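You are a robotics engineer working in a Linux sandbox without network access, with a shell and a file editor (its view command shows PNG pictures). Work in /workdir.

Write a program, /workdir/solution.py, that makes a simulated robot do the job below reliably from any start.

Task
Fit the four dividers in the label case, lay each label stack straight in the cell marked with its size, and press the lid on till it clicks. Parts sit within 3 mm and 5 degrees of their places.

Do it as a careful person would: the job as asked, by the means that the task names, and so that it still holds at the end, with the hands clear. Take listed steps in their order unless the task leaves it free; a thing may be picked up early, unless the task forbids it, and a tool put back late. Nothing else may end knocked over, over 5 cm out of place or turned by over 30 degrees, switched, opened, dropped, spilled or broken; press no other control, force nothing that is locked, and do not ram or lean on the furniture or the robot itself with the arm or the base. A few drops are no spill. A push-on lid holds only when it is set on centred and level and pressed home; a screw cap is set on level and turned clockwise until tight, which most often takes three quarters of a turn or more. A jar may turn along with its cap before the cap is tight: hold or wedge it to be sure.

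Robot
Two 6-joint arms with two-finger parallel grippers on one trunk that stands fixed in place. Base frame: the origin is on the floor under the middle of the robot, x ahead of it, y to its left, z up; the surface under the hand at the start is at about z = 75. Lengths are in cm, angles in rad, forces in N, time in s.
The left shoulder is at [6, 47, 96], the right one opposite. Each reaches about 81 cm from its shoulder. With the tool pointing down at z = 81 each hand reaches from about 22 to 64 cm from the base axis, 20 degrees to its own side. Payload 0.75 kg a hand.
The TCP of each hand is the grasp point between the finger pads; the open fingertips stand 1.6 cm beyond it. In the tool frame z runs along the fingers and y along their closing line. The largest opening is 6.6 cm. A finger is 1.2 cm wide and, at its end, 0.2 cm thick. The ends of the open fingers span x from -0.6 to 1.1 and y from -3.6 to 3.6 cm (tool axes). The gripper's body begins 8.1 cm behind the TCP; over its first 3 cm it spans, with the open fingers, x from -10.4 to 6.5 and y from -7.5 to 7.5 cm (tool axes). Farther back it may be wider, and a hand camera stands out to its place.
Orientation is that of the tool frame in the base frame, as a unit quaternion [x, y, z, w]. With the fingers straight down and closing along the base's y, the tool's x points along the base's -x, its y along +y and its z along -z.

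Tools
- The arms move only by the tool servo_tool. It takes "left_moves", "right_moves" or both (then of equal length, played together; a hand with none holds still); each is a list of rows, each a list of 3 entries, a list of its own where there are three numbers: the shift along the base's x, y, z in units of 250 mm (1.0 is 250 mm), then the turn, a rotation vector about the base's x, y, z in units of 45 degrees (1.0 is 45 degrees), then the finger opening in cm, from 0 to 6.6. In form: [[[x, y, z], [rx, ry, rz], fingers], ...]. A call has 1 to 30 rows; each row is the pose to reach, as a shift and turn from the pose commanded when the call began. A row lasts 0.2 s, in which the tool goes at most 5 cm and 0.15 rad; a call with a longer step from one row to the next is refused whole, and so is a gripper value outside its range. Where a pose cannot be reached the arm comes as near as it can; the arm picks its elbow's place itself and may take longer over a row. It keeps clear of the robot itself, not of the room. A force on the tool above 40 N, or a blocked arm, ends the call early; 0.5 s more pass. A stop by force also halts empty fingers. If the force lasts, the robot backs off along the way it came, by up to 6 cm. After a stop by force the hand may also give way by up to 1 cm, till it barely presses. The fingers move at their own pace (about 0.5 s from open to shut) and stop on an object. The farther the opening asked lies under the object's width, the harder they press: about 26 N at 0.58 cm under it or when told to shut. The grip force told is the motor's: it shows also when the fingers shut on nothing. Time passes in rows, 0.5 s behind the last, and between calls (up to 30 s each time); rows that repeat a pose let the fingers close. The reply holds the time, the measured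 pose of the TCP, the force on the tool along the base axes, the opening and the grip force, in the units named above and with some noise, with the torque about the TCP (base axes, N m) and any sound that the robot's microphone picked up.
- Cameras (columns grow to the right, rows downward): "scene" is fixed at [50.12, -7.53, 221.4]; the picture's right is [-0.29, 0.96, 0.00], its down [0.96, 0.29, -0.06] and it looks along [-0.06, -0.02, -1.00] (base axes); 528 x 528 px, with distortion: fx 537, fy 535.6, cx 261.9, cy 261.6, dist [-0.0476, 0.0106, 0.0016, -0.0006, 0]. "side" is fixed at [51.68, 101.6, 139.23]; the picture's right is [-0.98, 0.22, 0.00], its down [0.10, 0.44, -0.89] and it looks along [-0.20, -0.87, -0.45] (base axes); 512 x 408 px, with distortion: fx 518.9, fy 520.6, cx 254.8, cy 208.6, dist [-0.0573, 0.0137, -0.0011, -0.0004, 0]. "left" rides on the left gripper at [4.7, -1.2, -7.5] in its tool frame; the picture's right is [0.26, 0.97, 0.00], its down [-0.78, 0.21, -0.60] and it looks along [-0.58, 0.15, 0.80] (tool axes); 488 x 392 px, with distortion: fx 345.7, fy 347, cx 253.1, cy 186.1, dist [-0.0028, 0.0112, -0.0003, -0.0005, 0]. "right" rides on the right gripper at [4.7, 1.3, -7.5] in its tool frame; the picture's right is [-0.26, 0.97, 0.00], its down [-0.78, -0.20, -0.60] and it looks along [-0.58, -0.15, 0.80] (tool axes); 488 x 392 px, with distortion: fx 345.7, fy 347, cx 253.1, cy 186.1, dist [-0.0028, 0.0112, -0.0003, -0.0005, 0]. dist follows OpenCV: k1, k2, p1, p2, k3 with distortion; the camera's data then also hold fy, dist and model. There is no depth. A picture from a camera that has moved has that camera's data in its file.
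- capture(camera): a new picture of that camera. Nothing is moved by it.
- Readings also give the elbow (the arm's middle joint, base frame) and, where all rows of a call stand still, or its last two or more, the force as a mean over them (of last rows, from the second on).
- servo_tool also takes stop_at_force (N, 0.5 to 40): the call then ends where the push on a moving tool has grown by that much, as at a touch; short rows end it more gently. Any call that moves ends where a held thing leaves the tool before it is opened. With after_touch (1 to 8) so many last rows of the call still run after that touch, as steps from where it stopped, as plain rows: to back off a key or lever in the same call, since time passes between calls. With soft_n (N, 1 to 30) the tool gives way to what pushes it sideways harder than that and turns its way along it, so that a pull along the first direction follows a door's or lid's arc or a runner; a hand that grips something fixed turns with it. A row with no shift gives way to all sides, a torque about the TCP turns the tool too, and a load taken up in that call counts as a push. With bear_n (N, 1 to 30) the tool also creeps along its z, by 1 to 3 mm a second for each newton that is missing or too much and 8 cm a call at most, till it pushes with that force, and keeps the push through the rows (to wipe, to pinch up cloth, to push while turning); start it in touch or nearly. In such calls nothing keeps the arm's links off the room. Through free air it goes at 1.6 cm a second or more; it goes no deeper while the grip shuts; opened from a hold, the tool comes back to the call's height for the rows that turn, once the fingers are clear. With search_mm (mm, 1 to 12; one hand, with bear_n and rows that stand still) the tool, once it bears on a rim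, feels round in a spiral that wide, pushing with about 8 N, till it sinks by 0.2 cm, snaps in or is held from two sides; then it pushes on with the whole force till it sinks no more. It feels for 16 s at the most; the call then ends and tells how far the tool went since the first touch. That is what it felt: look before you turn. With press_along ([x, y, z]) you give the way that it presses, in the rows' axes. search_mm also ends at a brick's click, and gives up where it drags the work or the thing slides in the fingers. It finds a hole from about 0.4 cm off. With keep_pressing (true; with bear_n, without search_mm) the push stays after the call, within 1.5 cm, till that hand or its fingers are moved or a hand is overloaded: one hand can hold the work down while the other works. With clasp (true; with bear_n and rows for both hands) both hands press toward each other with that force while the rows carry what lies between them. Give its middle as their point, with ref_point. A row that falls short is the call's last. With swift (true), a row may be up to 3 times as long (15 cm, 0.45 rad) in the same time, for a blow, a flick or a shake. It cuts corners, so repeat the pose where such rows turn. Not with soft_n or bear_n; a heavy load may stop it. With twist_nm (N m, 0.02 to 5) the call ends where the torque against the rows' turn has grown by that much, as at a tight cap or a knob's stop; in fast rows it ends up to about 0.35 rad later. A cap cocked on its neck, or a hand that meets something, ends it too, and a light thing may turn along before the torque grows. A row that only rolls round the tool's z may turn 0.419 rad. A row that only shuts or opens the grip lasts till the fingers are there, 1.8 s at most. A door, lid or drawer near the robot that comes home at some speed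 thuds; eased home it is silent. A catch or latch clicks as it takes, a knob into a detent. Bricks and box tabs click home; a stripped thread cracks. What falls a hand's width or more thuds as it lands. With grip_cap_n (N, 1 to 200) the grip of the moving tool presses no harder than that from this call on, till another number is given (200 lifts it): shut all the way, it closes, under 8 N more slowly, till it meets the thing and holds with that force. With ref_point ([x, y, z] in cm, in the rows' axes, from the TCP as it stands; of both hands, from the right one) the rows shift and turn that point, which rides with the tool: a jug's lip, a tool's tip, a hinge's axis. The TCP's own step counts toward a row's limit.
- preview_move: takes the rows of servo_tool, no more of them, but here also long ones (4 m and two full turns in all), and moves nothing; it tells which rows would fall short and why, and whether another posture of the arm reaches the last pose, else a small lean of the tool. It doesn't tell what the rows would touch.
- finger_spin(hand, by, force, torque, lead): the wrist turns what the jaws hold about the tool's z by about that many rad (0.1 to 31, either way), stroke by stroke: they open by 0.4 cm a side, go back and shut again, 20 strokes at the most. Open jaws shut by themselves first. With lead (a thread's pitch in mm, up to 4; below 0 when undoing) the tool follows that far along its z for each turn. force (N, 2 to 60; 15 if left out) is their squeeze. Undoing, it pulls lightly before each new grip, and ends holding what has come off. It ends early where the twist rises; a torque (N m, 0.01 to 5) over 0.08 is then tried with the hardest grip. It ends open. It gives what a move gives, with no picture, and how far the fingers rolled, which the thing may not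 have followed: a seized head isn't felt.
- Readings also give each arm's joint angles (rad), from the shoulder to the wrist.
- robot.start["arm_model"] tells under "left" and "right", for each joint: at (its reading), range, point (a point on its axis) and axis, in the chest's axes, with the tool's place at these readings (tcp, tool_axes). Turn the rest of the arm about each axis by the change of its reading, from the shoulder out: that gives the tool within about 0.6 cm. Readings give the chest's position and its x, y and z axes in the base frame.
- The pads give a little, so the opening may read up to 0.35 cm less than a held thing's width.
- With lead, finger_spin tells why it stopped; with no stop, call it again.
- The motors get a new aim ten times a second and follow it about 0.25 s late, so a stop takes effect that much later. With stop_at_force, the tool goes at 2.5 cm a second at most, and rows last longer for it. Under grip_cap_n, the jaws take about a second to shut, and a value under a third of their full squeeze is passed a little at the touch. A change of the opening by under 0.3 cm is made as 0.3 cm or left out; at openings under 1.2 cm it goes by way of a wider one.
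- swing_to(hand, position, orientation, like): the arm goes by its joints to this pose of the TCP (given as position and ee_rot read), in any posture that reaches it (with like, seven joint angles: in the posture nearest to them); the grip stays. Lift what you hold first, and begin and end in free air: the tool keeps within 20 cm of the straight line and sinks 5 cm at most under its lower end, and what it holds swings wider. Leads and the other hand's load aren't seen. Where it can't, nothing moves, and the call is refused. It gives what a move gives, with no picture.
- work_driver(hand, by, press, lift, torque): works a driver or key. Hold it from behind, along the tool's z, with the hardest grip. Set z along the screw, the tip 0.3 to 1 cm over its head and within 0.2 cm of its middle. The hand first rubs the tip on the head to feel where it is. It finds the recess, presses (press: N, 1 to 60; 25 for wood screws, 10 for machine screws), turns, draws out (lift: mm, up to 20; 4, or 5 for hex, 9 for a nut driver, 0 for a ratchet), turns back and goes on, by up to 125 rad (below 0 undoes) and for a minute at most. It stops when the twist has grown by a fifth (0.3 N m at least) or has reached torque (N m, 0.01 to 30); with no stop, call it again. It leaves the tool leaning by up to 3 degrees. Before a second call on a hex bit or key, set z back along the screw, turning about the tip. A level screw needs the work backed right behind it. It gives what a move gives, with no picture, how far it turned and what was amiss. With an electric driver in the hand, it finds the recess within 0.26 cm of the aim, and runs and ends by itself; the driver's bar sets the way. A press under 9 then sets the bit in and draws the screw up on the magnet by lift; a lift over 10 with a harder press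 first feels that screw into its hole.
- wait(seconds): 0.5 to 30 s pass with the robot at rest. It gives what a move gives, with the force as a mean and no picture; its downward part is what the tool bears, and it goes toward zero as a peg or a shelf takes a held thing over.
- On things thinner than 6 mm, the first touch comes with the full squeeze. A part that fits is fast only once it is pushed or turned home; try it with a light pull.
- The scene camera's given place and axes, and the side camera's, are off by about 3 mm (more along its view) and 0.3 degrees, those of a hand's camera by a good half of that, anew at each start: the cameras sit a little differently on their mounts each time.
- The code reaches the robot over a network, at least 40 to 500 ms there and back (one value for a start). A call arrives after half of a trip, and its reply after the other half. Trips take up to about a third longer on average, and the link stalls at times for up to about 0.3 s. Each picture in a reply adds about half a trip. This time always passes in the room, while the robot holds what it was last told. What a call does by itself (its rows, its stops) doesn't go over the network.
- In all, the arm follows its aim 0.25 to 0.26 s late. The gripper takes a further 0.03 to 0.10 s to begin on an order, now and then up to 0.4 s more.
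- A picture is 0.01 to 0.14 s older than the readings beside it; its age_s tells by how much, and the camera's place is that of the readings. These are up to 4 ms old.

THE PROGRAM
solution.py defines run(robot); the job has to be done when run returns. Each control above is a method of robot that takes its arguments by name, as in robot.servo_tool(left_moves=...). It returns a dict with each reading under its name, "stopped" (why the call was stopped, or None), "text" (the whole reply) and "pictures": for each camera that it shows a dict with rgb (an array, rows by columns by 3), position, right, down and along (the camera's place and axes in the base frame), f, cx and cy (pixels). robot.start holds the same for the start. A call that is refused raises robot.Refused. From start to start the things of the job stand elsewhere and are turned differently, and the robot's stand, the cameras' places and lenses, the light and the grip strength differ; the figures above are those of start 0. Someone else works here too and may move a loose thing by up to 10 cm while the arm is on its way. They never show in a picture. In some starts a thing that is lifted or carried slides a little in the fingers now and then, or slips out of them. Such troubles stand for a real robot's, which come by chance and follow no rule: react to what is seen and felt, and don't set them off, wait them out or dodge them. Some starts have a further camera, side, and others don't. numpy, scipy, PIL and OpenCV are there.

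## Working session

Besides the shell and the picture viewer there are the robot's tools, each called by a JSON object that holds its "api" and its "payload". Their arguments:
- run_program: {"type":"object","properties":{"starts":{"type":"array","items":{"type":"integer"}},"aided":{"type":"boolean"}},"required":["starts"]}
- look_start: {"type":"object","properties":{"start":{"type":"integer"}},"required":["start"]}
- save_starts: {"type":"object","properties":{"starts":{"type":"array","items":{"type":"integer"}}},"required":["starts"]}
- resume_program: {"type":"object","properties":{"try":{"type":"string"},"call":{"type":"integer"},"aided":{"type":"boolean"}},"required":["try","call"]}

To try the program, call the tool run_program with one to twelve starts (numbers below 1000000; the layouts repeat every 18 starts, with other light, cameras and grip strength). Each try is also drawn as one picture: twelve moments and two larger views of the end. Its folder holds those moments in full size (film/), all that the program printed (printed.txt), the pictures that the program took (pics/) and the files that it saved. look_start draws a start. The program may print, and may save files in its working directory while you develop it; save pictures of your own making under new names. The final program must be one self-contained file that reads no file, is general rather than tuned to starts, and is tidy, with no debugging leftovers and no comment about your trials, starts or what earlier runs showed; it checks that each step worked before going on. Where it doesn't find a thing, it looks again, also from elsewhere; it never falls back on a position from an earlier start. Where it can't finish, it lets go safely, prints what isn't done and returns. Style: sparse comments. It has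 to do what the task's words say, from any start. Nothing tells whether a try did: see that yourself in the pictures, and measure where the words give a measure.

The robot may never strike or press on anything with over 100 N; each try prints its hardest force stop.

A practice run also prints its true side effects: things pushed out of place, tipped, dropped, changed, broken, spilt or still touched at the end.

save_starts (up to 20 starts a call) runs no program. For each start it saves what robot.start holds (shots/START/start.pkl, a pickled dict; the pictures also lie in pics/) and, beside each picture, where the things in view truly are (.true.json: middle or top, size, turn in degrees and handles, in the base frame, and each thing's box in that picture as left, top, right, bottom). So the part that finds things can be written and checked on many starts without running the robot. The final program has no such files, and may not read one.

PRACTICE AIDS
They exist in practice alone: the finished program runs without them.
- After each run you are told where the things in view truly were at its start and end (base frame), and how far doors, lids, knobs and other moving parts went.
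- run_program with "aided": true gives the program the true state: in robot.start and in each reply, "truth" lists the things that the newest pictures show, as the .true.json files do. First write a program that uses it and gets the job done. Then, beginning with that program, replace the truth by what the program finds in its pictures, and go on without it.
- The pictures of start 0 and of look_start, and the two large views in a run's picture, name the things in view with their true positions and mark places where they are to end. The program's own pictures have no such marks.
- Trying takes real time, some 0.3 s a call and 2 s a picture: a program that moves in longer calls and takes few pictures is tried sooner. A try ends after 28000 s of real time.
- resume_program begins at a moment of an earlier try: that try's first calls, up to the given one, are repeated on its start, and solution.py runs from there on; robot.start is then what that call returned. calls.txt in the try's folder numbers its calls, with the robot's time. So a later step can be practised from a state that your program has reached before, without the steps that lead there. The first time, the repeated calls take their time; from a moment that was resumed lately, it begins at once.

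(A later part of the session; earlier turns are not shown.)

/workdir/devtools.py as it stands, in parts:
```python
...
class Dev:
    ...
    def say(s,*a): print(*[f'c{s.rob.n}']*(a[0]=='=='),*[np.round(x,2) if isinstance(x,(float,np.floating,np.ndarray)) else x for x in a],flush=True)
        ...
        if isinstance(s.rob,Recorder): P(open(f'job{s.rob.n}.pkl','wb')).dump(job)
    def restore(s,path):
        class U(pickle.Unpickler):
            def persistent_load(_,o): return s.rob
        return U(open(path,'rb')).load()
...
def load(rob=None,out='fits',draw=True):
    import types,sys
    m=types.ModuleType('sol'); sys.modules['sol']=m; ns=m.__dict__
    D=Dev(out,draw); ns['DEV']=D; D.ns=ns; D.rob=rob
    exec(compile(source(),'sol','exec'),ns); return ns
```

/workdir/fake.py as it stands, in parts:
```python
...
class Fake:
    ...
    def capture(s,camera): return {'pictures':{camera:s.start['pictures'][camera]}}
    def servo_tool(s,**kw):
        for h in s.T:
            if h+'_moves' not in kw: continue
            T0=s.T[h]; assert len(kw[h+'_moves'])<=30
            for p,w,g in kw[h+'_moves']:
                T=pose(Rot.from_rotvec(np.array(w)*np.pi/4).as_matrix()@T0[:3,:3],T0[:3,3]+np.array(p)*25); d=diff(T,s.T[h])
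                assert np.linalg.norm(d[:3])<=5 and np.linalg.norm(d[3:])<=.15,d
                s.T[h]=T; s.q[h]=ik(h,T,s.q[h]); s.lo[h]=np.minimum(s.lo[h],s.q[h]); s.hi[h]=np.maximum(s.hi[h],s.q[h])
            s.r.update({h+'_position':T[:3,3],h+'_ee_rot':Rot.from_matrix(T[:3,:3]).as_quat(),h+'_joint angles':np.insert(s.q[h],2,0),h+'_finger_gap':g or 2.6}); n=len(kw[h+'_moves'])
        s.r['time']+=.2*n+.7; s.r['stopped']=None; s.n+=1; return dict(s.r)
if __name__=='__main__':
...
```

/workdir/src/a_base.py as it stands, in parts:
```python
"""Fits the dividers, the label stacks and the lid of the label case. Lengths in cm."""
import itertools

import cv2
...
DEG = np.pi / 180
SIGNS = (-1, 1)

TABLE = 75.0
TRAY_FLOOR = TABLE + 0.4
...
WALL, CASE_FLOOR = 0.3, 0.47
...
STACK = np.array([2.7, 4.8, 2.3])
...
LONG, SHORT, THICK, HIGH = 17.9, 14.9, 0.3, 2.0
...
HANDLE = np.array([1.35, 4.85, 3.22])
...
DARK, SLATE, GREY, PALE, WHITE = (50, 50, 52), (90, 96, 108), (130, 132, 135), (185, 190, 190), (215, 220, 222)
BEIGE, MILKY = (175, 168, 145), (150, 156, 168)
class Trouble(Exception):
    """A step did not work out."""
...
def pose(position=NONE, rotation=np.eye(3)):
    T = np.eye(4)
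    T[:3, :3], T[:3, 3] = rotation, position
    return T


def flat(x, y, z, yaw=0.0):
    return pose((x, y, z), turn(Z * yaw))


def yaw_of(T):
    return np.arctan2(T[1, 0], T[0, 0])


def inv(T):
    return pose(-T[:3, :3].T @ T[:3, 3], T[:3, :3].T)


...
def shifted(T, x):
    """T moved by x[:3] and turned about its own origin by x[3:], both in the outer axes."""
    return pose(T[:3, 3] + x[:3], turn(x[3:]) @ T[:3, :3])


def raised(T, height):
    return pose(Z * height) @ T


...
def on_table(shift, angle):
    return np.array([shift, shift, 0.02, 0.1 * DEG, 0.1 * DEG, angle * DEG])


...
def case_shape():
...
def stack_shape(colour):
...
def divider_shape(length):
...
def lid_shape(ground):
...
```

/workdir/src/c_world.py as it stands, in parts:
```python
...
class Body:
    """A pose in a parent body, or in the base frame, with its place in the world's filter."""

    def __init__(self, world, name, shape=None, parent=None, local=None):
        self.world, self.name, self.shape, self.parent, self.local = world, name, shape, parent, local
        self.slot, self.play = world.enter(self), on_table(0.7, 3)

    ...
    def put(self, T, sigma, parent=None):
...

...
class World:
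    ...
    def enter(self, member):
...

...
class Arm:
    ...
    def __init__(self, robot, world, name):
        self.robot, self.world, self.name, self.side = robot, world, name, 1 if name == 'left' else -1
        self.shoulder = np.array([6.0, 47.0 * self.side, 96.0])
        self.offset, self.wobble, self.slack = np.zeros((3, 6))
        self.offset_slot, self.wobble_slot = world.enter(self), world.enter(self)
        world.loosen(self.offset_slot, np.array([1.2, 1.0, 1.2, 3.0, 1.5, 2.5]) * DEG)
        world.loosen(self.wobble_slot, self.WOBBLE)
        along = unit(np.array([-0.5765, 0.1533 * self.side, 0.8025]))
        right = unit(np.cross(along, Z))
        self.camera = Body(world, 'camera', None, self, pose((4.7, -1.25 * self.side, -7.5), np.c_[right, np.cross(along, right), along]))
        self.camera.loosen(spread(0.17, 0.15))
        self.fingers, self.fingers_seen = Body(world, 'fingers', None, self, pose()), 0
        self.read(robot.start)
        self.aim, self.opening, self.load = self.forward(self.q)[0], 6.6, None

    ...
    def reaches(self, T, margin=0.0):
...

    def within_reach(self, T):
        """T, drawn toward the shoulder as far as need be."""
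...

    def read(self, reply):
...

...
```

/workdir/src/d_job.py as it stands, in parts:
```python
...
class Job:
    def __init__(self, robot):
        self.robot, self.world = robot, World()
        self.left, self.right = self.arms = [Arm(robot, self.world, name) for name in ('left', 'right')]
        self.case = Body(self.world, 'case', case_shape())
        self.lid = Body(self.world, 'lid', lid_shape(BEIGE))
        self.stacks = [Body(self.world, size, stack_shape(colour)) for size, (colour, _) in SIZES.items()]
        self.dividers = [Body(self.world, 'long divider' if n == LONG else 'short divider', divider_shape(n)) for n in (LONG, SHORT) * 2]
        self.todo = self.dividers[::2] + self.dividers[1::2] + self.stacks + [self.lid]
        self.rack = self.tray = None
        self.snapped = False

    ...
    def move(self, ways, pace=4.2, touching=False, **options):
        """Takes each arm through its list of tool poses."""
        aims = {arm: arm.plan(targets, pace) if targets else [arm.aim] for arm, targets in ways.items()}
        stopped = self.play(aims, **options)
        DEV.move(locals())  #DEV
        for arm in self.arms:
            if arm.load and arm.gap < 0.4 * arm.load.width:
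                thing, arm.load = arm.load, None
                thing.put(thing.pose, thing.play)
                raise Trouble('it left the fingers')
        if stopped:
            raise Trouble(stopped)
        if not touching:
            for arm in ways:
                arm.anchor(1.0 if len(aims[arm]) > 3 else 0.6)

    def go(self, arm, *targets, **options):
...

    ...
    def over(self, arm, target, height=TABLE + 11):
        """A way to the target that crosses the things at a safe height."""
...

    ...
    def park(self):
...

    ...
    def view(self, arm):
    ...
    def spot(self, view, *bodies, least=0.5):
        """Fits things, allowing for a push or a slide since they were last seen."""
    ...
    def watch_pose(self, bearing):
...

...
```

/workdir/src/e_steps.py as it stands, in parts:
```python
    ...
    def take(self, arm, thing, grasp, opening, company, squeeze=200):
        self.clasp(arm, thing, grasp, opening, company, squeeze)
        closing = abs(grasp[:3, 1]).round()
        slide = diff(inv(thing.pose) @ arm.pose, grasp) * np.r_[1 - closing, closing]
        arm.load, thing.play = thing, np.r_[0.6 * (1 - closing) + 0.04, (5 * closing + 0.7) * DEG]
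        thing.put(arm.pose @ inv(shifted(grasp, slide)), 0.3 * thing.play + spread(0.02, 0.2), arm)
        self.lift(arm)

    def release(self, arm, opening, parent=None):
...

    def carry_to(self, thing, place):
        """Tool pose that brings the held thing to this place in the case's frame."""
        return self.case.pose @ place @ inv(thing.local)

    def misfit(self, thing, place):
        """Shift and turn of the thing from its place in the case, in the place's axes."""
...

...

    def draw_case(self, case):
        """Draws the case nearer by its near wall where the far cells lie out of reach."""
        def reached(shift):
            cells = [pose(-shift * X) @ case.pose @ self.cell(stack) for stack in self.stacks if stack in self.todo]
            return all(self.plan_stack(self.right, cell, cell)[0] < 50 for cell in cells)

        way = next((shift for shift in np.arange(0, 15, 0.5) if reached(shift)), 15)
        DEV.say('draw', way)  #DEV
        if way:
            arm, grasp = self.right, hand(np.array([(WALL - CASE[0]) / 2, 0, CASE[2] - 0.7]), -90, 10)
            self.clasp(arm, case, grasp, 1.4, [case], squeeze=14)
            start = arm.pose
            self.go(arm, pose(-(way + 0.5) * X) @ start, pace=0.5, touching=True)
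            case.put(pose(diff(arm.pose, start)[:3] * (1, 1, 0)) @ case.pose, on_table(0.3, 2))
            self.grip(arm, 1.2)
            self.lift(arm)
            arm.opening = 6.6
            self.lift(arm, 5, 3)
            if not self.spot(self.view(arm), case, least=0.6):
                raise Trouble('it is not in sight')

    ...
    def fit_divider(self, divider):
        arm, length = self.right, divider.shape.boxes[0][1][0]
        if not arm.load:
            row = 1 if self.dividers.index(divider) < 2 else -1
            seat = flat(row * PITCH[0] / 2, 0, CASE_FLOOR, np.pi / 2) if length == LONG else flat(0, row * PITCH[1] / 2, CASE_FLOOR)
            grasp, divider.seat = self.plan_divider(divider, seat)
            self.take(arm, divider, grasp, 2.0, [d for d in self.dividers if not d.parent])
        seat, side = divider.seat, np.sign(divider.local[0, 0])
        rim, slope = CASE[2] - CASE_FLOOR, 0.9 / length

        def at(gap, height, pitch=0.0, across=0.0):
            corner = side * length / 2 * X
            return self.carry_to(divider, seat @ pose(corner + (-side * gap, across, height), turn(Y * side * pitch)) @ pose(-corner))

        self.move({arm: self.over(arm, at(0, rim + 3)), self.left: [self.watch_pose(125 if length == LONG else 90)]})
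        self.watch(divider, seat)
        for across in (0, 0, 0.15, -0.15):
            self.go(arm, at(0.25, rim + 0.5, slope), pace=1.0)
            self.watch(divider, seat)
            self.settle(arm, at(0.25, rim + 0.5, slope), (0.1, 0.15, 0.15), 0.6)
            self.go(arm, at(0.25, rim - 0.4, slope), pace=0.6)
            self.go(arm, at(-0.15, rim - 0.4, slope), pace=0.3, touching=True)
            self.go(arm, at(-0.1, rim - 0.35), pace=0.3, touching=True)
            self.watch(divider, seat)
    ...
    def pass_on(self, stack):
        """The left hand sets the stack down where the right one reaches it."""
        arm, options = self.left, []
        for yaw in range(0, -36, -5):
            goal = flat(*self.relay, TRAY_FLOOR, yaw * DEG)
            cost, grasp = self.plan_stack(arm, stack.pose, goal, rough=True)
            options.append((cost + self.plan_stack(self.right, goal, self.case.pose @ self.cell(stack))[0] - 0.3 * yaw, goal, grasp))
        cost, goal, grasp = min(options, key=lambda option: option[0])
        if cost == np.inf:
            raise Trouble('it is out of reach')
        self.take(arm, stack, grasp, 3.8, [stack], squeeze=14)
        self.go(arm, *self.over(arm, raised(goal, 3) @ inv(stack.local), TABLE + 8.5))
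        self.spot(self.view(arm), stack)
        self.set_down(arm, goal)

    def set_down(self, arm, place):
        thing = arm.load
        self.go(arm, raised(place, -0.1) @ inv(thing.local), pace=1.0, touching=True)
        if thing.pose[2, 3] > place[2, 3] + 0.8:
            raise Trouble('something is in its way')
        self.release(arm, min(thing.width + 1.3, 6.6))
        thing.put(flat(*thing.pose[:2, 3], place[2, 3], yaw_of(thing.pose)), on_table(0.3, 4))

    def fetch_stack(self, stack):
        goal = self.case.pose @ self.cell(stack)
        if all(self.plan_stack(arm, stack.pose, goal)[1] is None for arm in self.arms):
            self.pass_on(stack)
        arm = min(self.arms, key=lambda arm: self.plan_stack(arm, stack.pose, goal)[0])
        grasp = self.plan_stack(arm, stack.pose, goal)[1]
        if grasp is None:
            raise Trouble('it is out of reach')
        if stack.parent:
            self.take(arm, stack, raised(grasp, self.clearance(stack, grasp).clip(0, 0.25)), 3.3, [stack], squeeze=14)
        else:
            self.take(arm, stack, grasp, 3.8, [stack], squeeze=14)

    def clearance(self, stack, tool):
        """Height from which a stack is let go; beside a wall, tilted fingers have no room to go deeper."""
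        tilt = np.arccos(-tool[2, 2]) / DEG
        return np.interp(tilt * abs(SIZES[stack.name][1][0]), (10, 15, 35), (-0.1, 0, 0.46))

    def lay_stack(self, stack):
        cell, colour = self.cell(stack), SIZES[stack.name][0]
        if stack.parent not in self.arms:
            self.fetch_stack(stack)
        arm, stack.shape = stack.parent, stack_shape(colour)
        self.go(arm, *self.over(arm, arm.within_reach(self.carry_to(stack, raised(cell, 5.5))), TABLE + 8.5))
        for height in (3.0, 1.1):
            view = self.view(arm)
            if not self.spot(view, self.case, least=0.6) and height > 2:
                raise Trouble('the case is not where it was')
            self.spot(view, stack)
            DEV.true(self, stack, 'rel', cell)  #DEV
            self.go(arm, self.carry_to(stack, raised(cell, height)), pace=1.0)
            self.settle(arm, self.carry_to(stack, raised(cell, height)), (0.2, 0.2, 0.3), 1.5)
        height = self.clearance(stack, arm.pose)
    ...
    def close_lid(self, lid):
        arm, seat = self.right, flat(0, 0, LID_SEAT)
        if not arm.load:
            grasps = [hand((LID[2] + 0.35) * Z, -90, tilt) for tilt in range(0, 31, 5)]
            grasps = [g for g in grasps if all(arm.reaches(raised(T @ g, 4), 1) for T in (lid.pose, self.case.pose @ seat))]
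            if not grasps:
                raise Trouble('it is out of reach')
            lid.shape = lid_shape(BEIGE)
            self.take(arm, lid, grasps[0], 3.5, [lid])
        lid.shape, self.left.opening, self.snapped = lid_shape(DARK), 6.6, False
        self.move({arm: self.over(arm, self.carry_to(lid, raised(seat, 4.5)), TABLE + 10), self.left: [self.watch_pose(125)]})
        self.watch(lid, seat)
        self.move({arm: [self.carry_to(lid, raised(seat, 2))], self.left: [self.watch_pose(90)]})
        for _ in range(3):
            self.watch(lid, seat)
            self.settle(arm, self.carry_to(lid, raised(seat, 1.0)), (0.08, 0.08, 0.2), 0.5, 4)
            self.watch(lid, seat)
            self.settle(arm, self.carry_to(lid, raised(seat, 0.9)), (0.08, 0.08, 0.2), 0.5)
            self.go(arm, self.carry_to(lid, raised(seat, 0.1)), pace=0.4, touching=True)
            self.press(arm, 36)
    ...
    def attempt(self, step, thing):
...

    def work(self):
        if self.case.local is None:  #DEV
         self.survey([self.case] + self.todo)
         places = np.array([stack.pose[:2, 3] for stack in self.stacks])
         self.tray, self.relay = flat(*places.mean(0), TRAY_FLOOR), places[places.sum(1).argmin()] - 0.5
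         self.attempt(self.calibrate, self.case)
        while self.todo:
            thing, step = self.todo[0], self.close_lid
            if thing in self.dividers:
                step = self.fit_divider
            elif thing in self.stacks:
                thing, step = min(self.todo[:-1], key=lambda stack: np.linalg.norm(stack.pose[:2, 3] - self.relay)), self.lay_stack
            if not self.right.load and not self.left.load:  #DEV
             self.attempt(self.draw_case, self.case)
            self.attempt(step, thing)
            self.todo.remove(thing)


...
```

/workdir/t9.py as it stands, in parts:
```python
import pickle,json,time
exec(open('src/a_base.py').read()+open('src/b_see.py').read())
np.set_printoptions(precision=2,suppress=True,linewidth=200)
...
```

```bash
cd /workdir && export OMP_NUM_THREADS=1; python3 - <<'E'
def sub(p,*pairs):
    s=open(p).read()
    for a,b in pairs:
        assert s.count(a)==1,(p,a,s.count(a))
        s=s.replace(a,b)
    open(p,'w').write(s)
sub('src/a_base.py',("SIGNS = (-1, 1)\n","SIGNS = (-1, 1)\nYAWS = np.arange(-30, 31, 3) * DEG\n"))
sub('src/c_world.py',("def __init__(self, world, name, shape=None, parent=None, local=None):\n        self.world, self.name, self.shape, self.parent, self.local = world, name, shape, parent, local\n        self.slot, self.play = world.enter(self), on_table(0.7, 3)",
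"def __init__(self, world, name, shape=None, width=0.0, parent=None, local=None):\n        self.world, self.name, self.shape, self.width, self.parent, self.local = world, name, shape, width, parent, local\n        self.slot, self.play, self.source = world.enter(self), on_table(0.7, 3), None"),
("        self.camera = Body(world, 'camera', None, self, pose((4.7, -1.25 * self.side, -7.5), np.c_[right, np.cross(along, right), along]))\n",
"        mount = pose((4.7, -1.25 * self.side, -7.5), np.c_[right, np.cross(along, right), along])\n        self.camera = Body(world, 'camera', parent=self, local=mount)\n"),
("Body(world, 'fingers', None, self, pose())","Body(world, 'fingers', parent=self, local=pose())"))
sub('src/d_job.py',("case_shape())","case_shape(), WALL)"),("lid_shape(BEIGE))","lid_shape(BEIGE), HANDLE[0])"),("stack_shape(colour))","stack_shape(colour), STACK[0])"),
("        self.dividers = [Body(self.world, 'long divider' if n == LONG else 'short divider', divider_shape(n)) for n in (LONG, SHORT) * 2]\n",
"        self.dividers = [Body(self.world, name, divider_shape(length), THICK)\n                         for name, length in (('long divider', LONG), ('short divider', SHORT)) * 2]\n"),
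("self.rack = self.tray = None","self.rack = self.tray = self.relay = None"),
("                thing.put(thing.pose, thing.play)\n","                thing.put(thing.pose, thing.play)\n                thing.play = on_table(0.7, 3)\n"))
s=open('src/e_steps.py').read()
a=s.index("    def work(self):"); 
s=s[:a]+'''    def prepare(self):
        self.survey([self.case] + self.todo)
        places = np.array([stack.pose[:2, 3] for stack in self.stacks])
        self.tray, self.relay = flat(*places.mean(0), TRAY_FLOOR), places[places.sum(1).argmin()] - 0.5
        self.attempt(self.calibrate, self.case)

    def work(self):
        while self.todo:
            thing, step = self.todo[0], self.close_lid
            if thing in self.dividers:
                step = self.fit_divider
            elif thing in self.stacks:
                step = self.lay_stack
                thing = min(self.todo[:-1], key=lambda stack: np.linalg.norm(stack.pose[:2, 3] - self.relay))
            self.attempt(step, thing)
            self.todo.remove(thing)

    def leave(self):
        """Puts back what is still held and takes the hands away."""
        for arm in self.arms:
            with contextlib.suppress(Trouble, self.robot.Refused):
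                if arm.load:
                    self.put_back(arm)
            with contextlib.suppress(Trouble, self.robot.Refused):
                if arm.load:
                    self.release(arm, arm.gap + 1)
        with contextlib.suppress(Trouble, self.robot.Refused):
            self.park()


def run(robot):
    job = Job(robot)
    try:
        job.prepare()
        job.work()
    except (Trouble, robot.Refused) as trouble:
        print(f'{trouble}; not done: ' + ', '.join(thing.name for thing in job.todo))
    job.leave()
'''
open('src/e_steps.py','w').write(s)
sub('src/a_base.py',("import itertools\n","import contextlib\nimport itertools\n"))
sub('src/e_steps.py',
("        thing.put(arm.pose @ inv(shifted(grasp, slide))","        thing.source = thing.pose\n        thing.put(arm.pose @ inv(shifted(grasp, slide))"),
('''    def set_down(self, arm, place):
        thing = arm.load
        self.go(arm, raised(place, -0.1) @ inv(thing.local), pace=1.0, touching=True)
        if thing.pose[2, 3] > place[2, 3] + 0.8:
            raise Trouble('something is in its way')
        self.release(arm, min(thing.width + 1.3, 6.6))
        thing.put(flat(*thing.pose[:2, 3], place[2, 3], yaw_of(thing.pose)), on_table(0.3, 4))

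''',''),
('''        self.go(arm, *self.over(arm, raised(goal, 3) @ inv(stack.local), TABLE + 8.5))
        self.spot(self.view(arm), stack)
        self.set_down(arm, goal)
''','''        self.set_down(arm, goal)
'''),
('''    def carry_to(self''','''    def set_down(self, arm, place):
        thing = arm.load
        self.go(arm, *self.over(arm, arm.within_reach(raised(place, 3) @ inv(thing.local)), TABLE + 8.5))
        self.spot(self.view(arm), thing)
        self.go(arm, raised(place, -0.1) @ inv(thing.local), pace=1.0, touching=True)
        if thing.pose[2, 3] > place[2, 3] + 0.8:
            raise Trouble('something is in its way')
        self.release(arm, thing.width + 1.3)
        thing.put(flat(*thing.pose[:2, 3], place[2, 3], yaw_of(thing.pose)), on_table(0.3, 4))

    def put_back(self, arm):
        self.set_down(arm, arm.load.source)

    def bring(self, thing, place, height, bearing=None):
        """Carries the held thing over its place, with the left hand's camera watching from this side."""
        arm = thing.parent
        if not arm.reaches(self.carry_to(thing, place), -0.7):
            self.put_back(arm)
            raise Trouble('its place is out of reach')
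        ways = {arm: self.over(arm, arm.within_reach(self.carry_to(thing, raised(place, height))), TABLE + 9)}
        if bearing:
            self.left.opening, ways[self.left] = 6.6, [self.watch_pose(bearing)]
        self.move(ways)

    def carry_to(self'''),
("        self.move({arm: self.over(arm, at(0, rim + 3)), self.left: [self.watch_pose(125 if length == LONG else 90)]})\n","        self.bring(divider, seat, rim + 3, 125 if length == LONG else 90)\n"),
("        self.go(arm, *self.over(arm, arm.within_reach(self.carry_to(stack, raised(cell, 5.5))), TABLE + 8.5))\n","        self.bring(stack, cell, 5.5)\n"),
("        lid.shape, self.left.opening, self.snapped = lid_shape(DARK), 6.6, False\n        self.move({arm: self.over(arm, self.carry_to(lid, raised(seat, 4.5)), TABLE + 10), self.left: [self.watch_pose(125)]})\n",
 "        lid.shape, self.snapped = lid_shape(DARK), False\n        self.bring(lid, seat, 4.5, 125)\n"),
("    def draw_case(self, case):","    def draw_case(self):"),
("        def reached(shift):","        case = self.case\n\n        def reached(shift):"),
("        DEV.say('draw', way)  #DEV\n        if way:\n","        if way:\n            DEV.say('draw', way)  #DEV\n"),
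("            row = 1 if","            self.draw_case()\n            row = 1 if"),
("    def fetch_stack(self, stack):\n","    def fetch_stack(self, stack):\n        self.draw_case()\n"),
)
s=open('devtools.py').read()
s=s.replace("    def restore(s,path):",'''    def true(s,job,thing,label,place=None):
        ns=s.ns; tr=s.rob.last.get('truth'); tr=tr.get('things') if isinstance(tr,dict) else tr; out=[]
        if place is not None: out+=[job.misfit(thing,place)/ns['spread'](1,1)]
        if tr:
            name='label stack' if thing in job.stacks else 'case lid' if thing is job.lid else 'label case' if thing is job.case else thing.name
            c=[t for t in tr if t['name']==name]; k=[t for t in tr if t['name']=='label case']
            if c:
                t=min(c,key=lambda t:np.linalg.norm(t['centre']-thing.pose[:3,3]-[0,0,1]))
                if place is None: out+=['true-est',np.array(t['centre'][:2])-thing.pose[:2,3]]
                elif k:
                    C=ns['flat'](*k[0]['centre'][:2],75,np.radians(k[0]['yaw']+90))@place; T=ns['flat'](*t['centre'][:2],t['foot_top_z'][0],np.radians(t['yaw']+90*('divider' not in name)))
                    d=ns['inv'](C)@T; out+=['true',d[:3,3],int(round((np.degrees(ns['yaw_of'](d))+90)%180-90)),t['tilt']]
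        s.say(' '*2*(label!='placed')+label,*out)
    def trouble(s,job,thing):
        if isinstance(s.rob,Recorder): s.say('  (trouble at call',s.rob.n,')')
    def restore(s,path):''')
open('devtools.py','w').write(s)
E
cat > exp.py <<'E'
def main(ns,robot):
    ns['run'](robot); robot.capture(camera='scene')
E
cp exp.py exp_full.py
cat > dry.py <<'E'
import sys,json,fake,devtools,numpy as np
# ideal arms, true start poses
for st in map(int,sys.argv[1:]):
    rob=fake.Fake(st); ns=devtools.load(rob,'viz/fits'); D=ns['DEV']; D.quiet=True; out=[]; D.say=lambda *a:out.append(a) if a[0] in('draw',) else None; D.true=lambda *a:None; D.save=lambda *a:None
    J=ns['Job']; J.spot=lambda *a,**k:True; ns['World'].fit=lambda *a,**k:True; J.view=lambda *a:None
    def press(s,arm,f): s.snapped=True
    J.press=press; g=J.clasp; n=[]
    def clasp(s,arm,thing,grasp,*a,**k):
        rob.w=thing.width; g(s,arm,thing,grasp,*a,**k); n.append(arm.name[0]+str(int(round(np.degrees(np.arccos(-grasp[2,2]))))))
    J.clasp=clasp; ns['Arm'].DEAD_BAND=np.zeros(6); ns['Arm'].COMPLIANCE=0
    def survey(s,bodies,closer=False):
        if s.case.local is not None: raise SystemExit('resurvey')
        T=json.load(open(f'shots/{st}/pics/000_scene.true.json'))['things']; f=ns['flat']; sg=np.ones(6)*.01
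        P=lambda t,z,o=90:f(*t['centre'][:2],z,np.radians(t['yaw']+o))
        s.case.put(P([t for t in T if t['name']=='label case'][0],75),sg); s.lid.put(P([t for t in T if t['name']=='case lid'][0],75.4),sg)
        d=[t for t in T if 'divider' in t['name']]
        for k,b in enumerate(s.dividers): b.put(P(d[0],75.4,0)@ns['pose']((0,-3.5*k,0)),sg)
        S=[t for t in T if t['name']=='label stack']; tr=[t for t in T if 'tray' in t['name']]
        C=P(tr[0],75.4) if tr else f(*np.mean([t['centre'][:2] for t in S],0),75.4)
        G=[C@ns['pose']((6.1*i,8.1*j,0)) for i in(-1,0,1) for j in(-1,0,1)]
        for k,nm in enumerate('S M L XL XXL XXXL 4XL 5XL 6XL'.split()): [b for b in s.stacks if b.name==nm][0].put(P(S[k],75.4) if len(S)==9 else G[k],sg)
        s.park()
    J.survey=survey
    ns['run'](rob); print(st,'t',round(rob.r['time']),'calls',rob.n,out,' '.join(n))
E
sed -i "s/h+'_finger_gap':g or 2.6/h+'_finger_gap':g or s.w/; s/s.r\['stopped'\]=None;/s.r['stopped']=None; s.r['text']='';/" fake.py; time python3 dry.py $(seq 0 17) 2>&1 | cut -c1-220
```

```text
0 t 456 calls 273 [] r15 r15 r15 r15 r20 r35 l10 r15 l10 r15 l15 r15 l10 r15 l10 r15 l25 l10 r15 r0
1 t 382 calls 221 [] r15 r15 r15 r15 l10 l20 l15 l30 l35 l10 r20 l35 l10 l25 r0
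2 t 396 calls 233 [] r15 r15 r15 r15 r10 r15 l25 r35 r20 l10 r10 l10 r10 l10 l30 r0
3 t 399 calls 239 [] r15 r15 r15 r15 r10 r20 r25 r35 r35 l10 r10 l10 r10 l35 l10 r10 r0
4 t 484 calls 288 [('draw', np.float64(1.5))] r10 r15 r15 r15 r15 r25 l10 r35 l10 r25 l10 r25 l35 r25 l10 r25 l10 r25 l35 l10 r25 r0
5 t 436 calls 258 [('draw', np.float64(4.0))] r10 r10 r15 r15 r15 l20 l35 l25 l10 r35 l30 r35 l15 r35 l10 r35 l10 l35 r5
6 t 384 calls 222 [] r15 r15 r20 r15 l10 l10 l10 l20 l30 l10 r35 l25 l10 l15 r5
7 t 451 calls 271 [] r15 r15 r15 r10 r15 r35 r35 l10 r15 l36 r15 l30 r15 l10 r20 l10 r15 l10 r15 r0
8 t 396 calls 230 [] r15 r15 r15 r15 l10 l25 l20 l35 l10 r20 l10 r20 l35 l10 l30 r0
9 t 371 calls 225 [] r15 r15 r15 r15 r10 r10 r10 r25 r20 r35 r35 l10 r10 l10 r10 r0
10 t 401 calls 240 [] r15 r15 r15 r15 r10 r15 r25 r35 r30 l10 r10 l10 r10 l35 l10 r10 r0
11 t 469 calls 279 [] r15 r15 r15 r15 r30 l15 r35 l10 r25 l10 r25 l31 r25 l25 r25 l10 r25 l35 l10 r25 r0
12 t 409 calls 243 [] r15 r15 r15 r15 r10 r20 l30 l10 r10 r35 l10 r10 l10 r10 l15 l35 r0
13 t 383 calls 221 [] r15 r15 r15 r15 l10 l20 l10 l30 l35 l10 r20 l35 l10 l25 r0
14 t 469 calls 278 [('draw', np.float64(3.0))] r10 r15 r15 r15 r20 r25 l10 r35 l35 l10 r25 l30 r25 l15 r25 l10 r25 l25 l10 r25 r0
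15 t 371 calls 214 [] r15 r15 r15 r15 l10 l10 l10 l10 l15 l20 l10 l10 l10 r0
16 t 486 calls 288 [('draw', np.float64(3.0))] r10 r15 r15 r15 r15 r35 l35 r35 l20 r35 l20 r35 l38 r35 l29 r35 l20 r35 l35 l18 r35 r0
17 t 404 calls 241 [] r15 r15 r15 r15 r10 r10 r15 r30 r20 l25 r10 r35 l10 r10 l10 r10 r0
real	0m51.420s
user	0m51.216s
sys	0m0.092s
```

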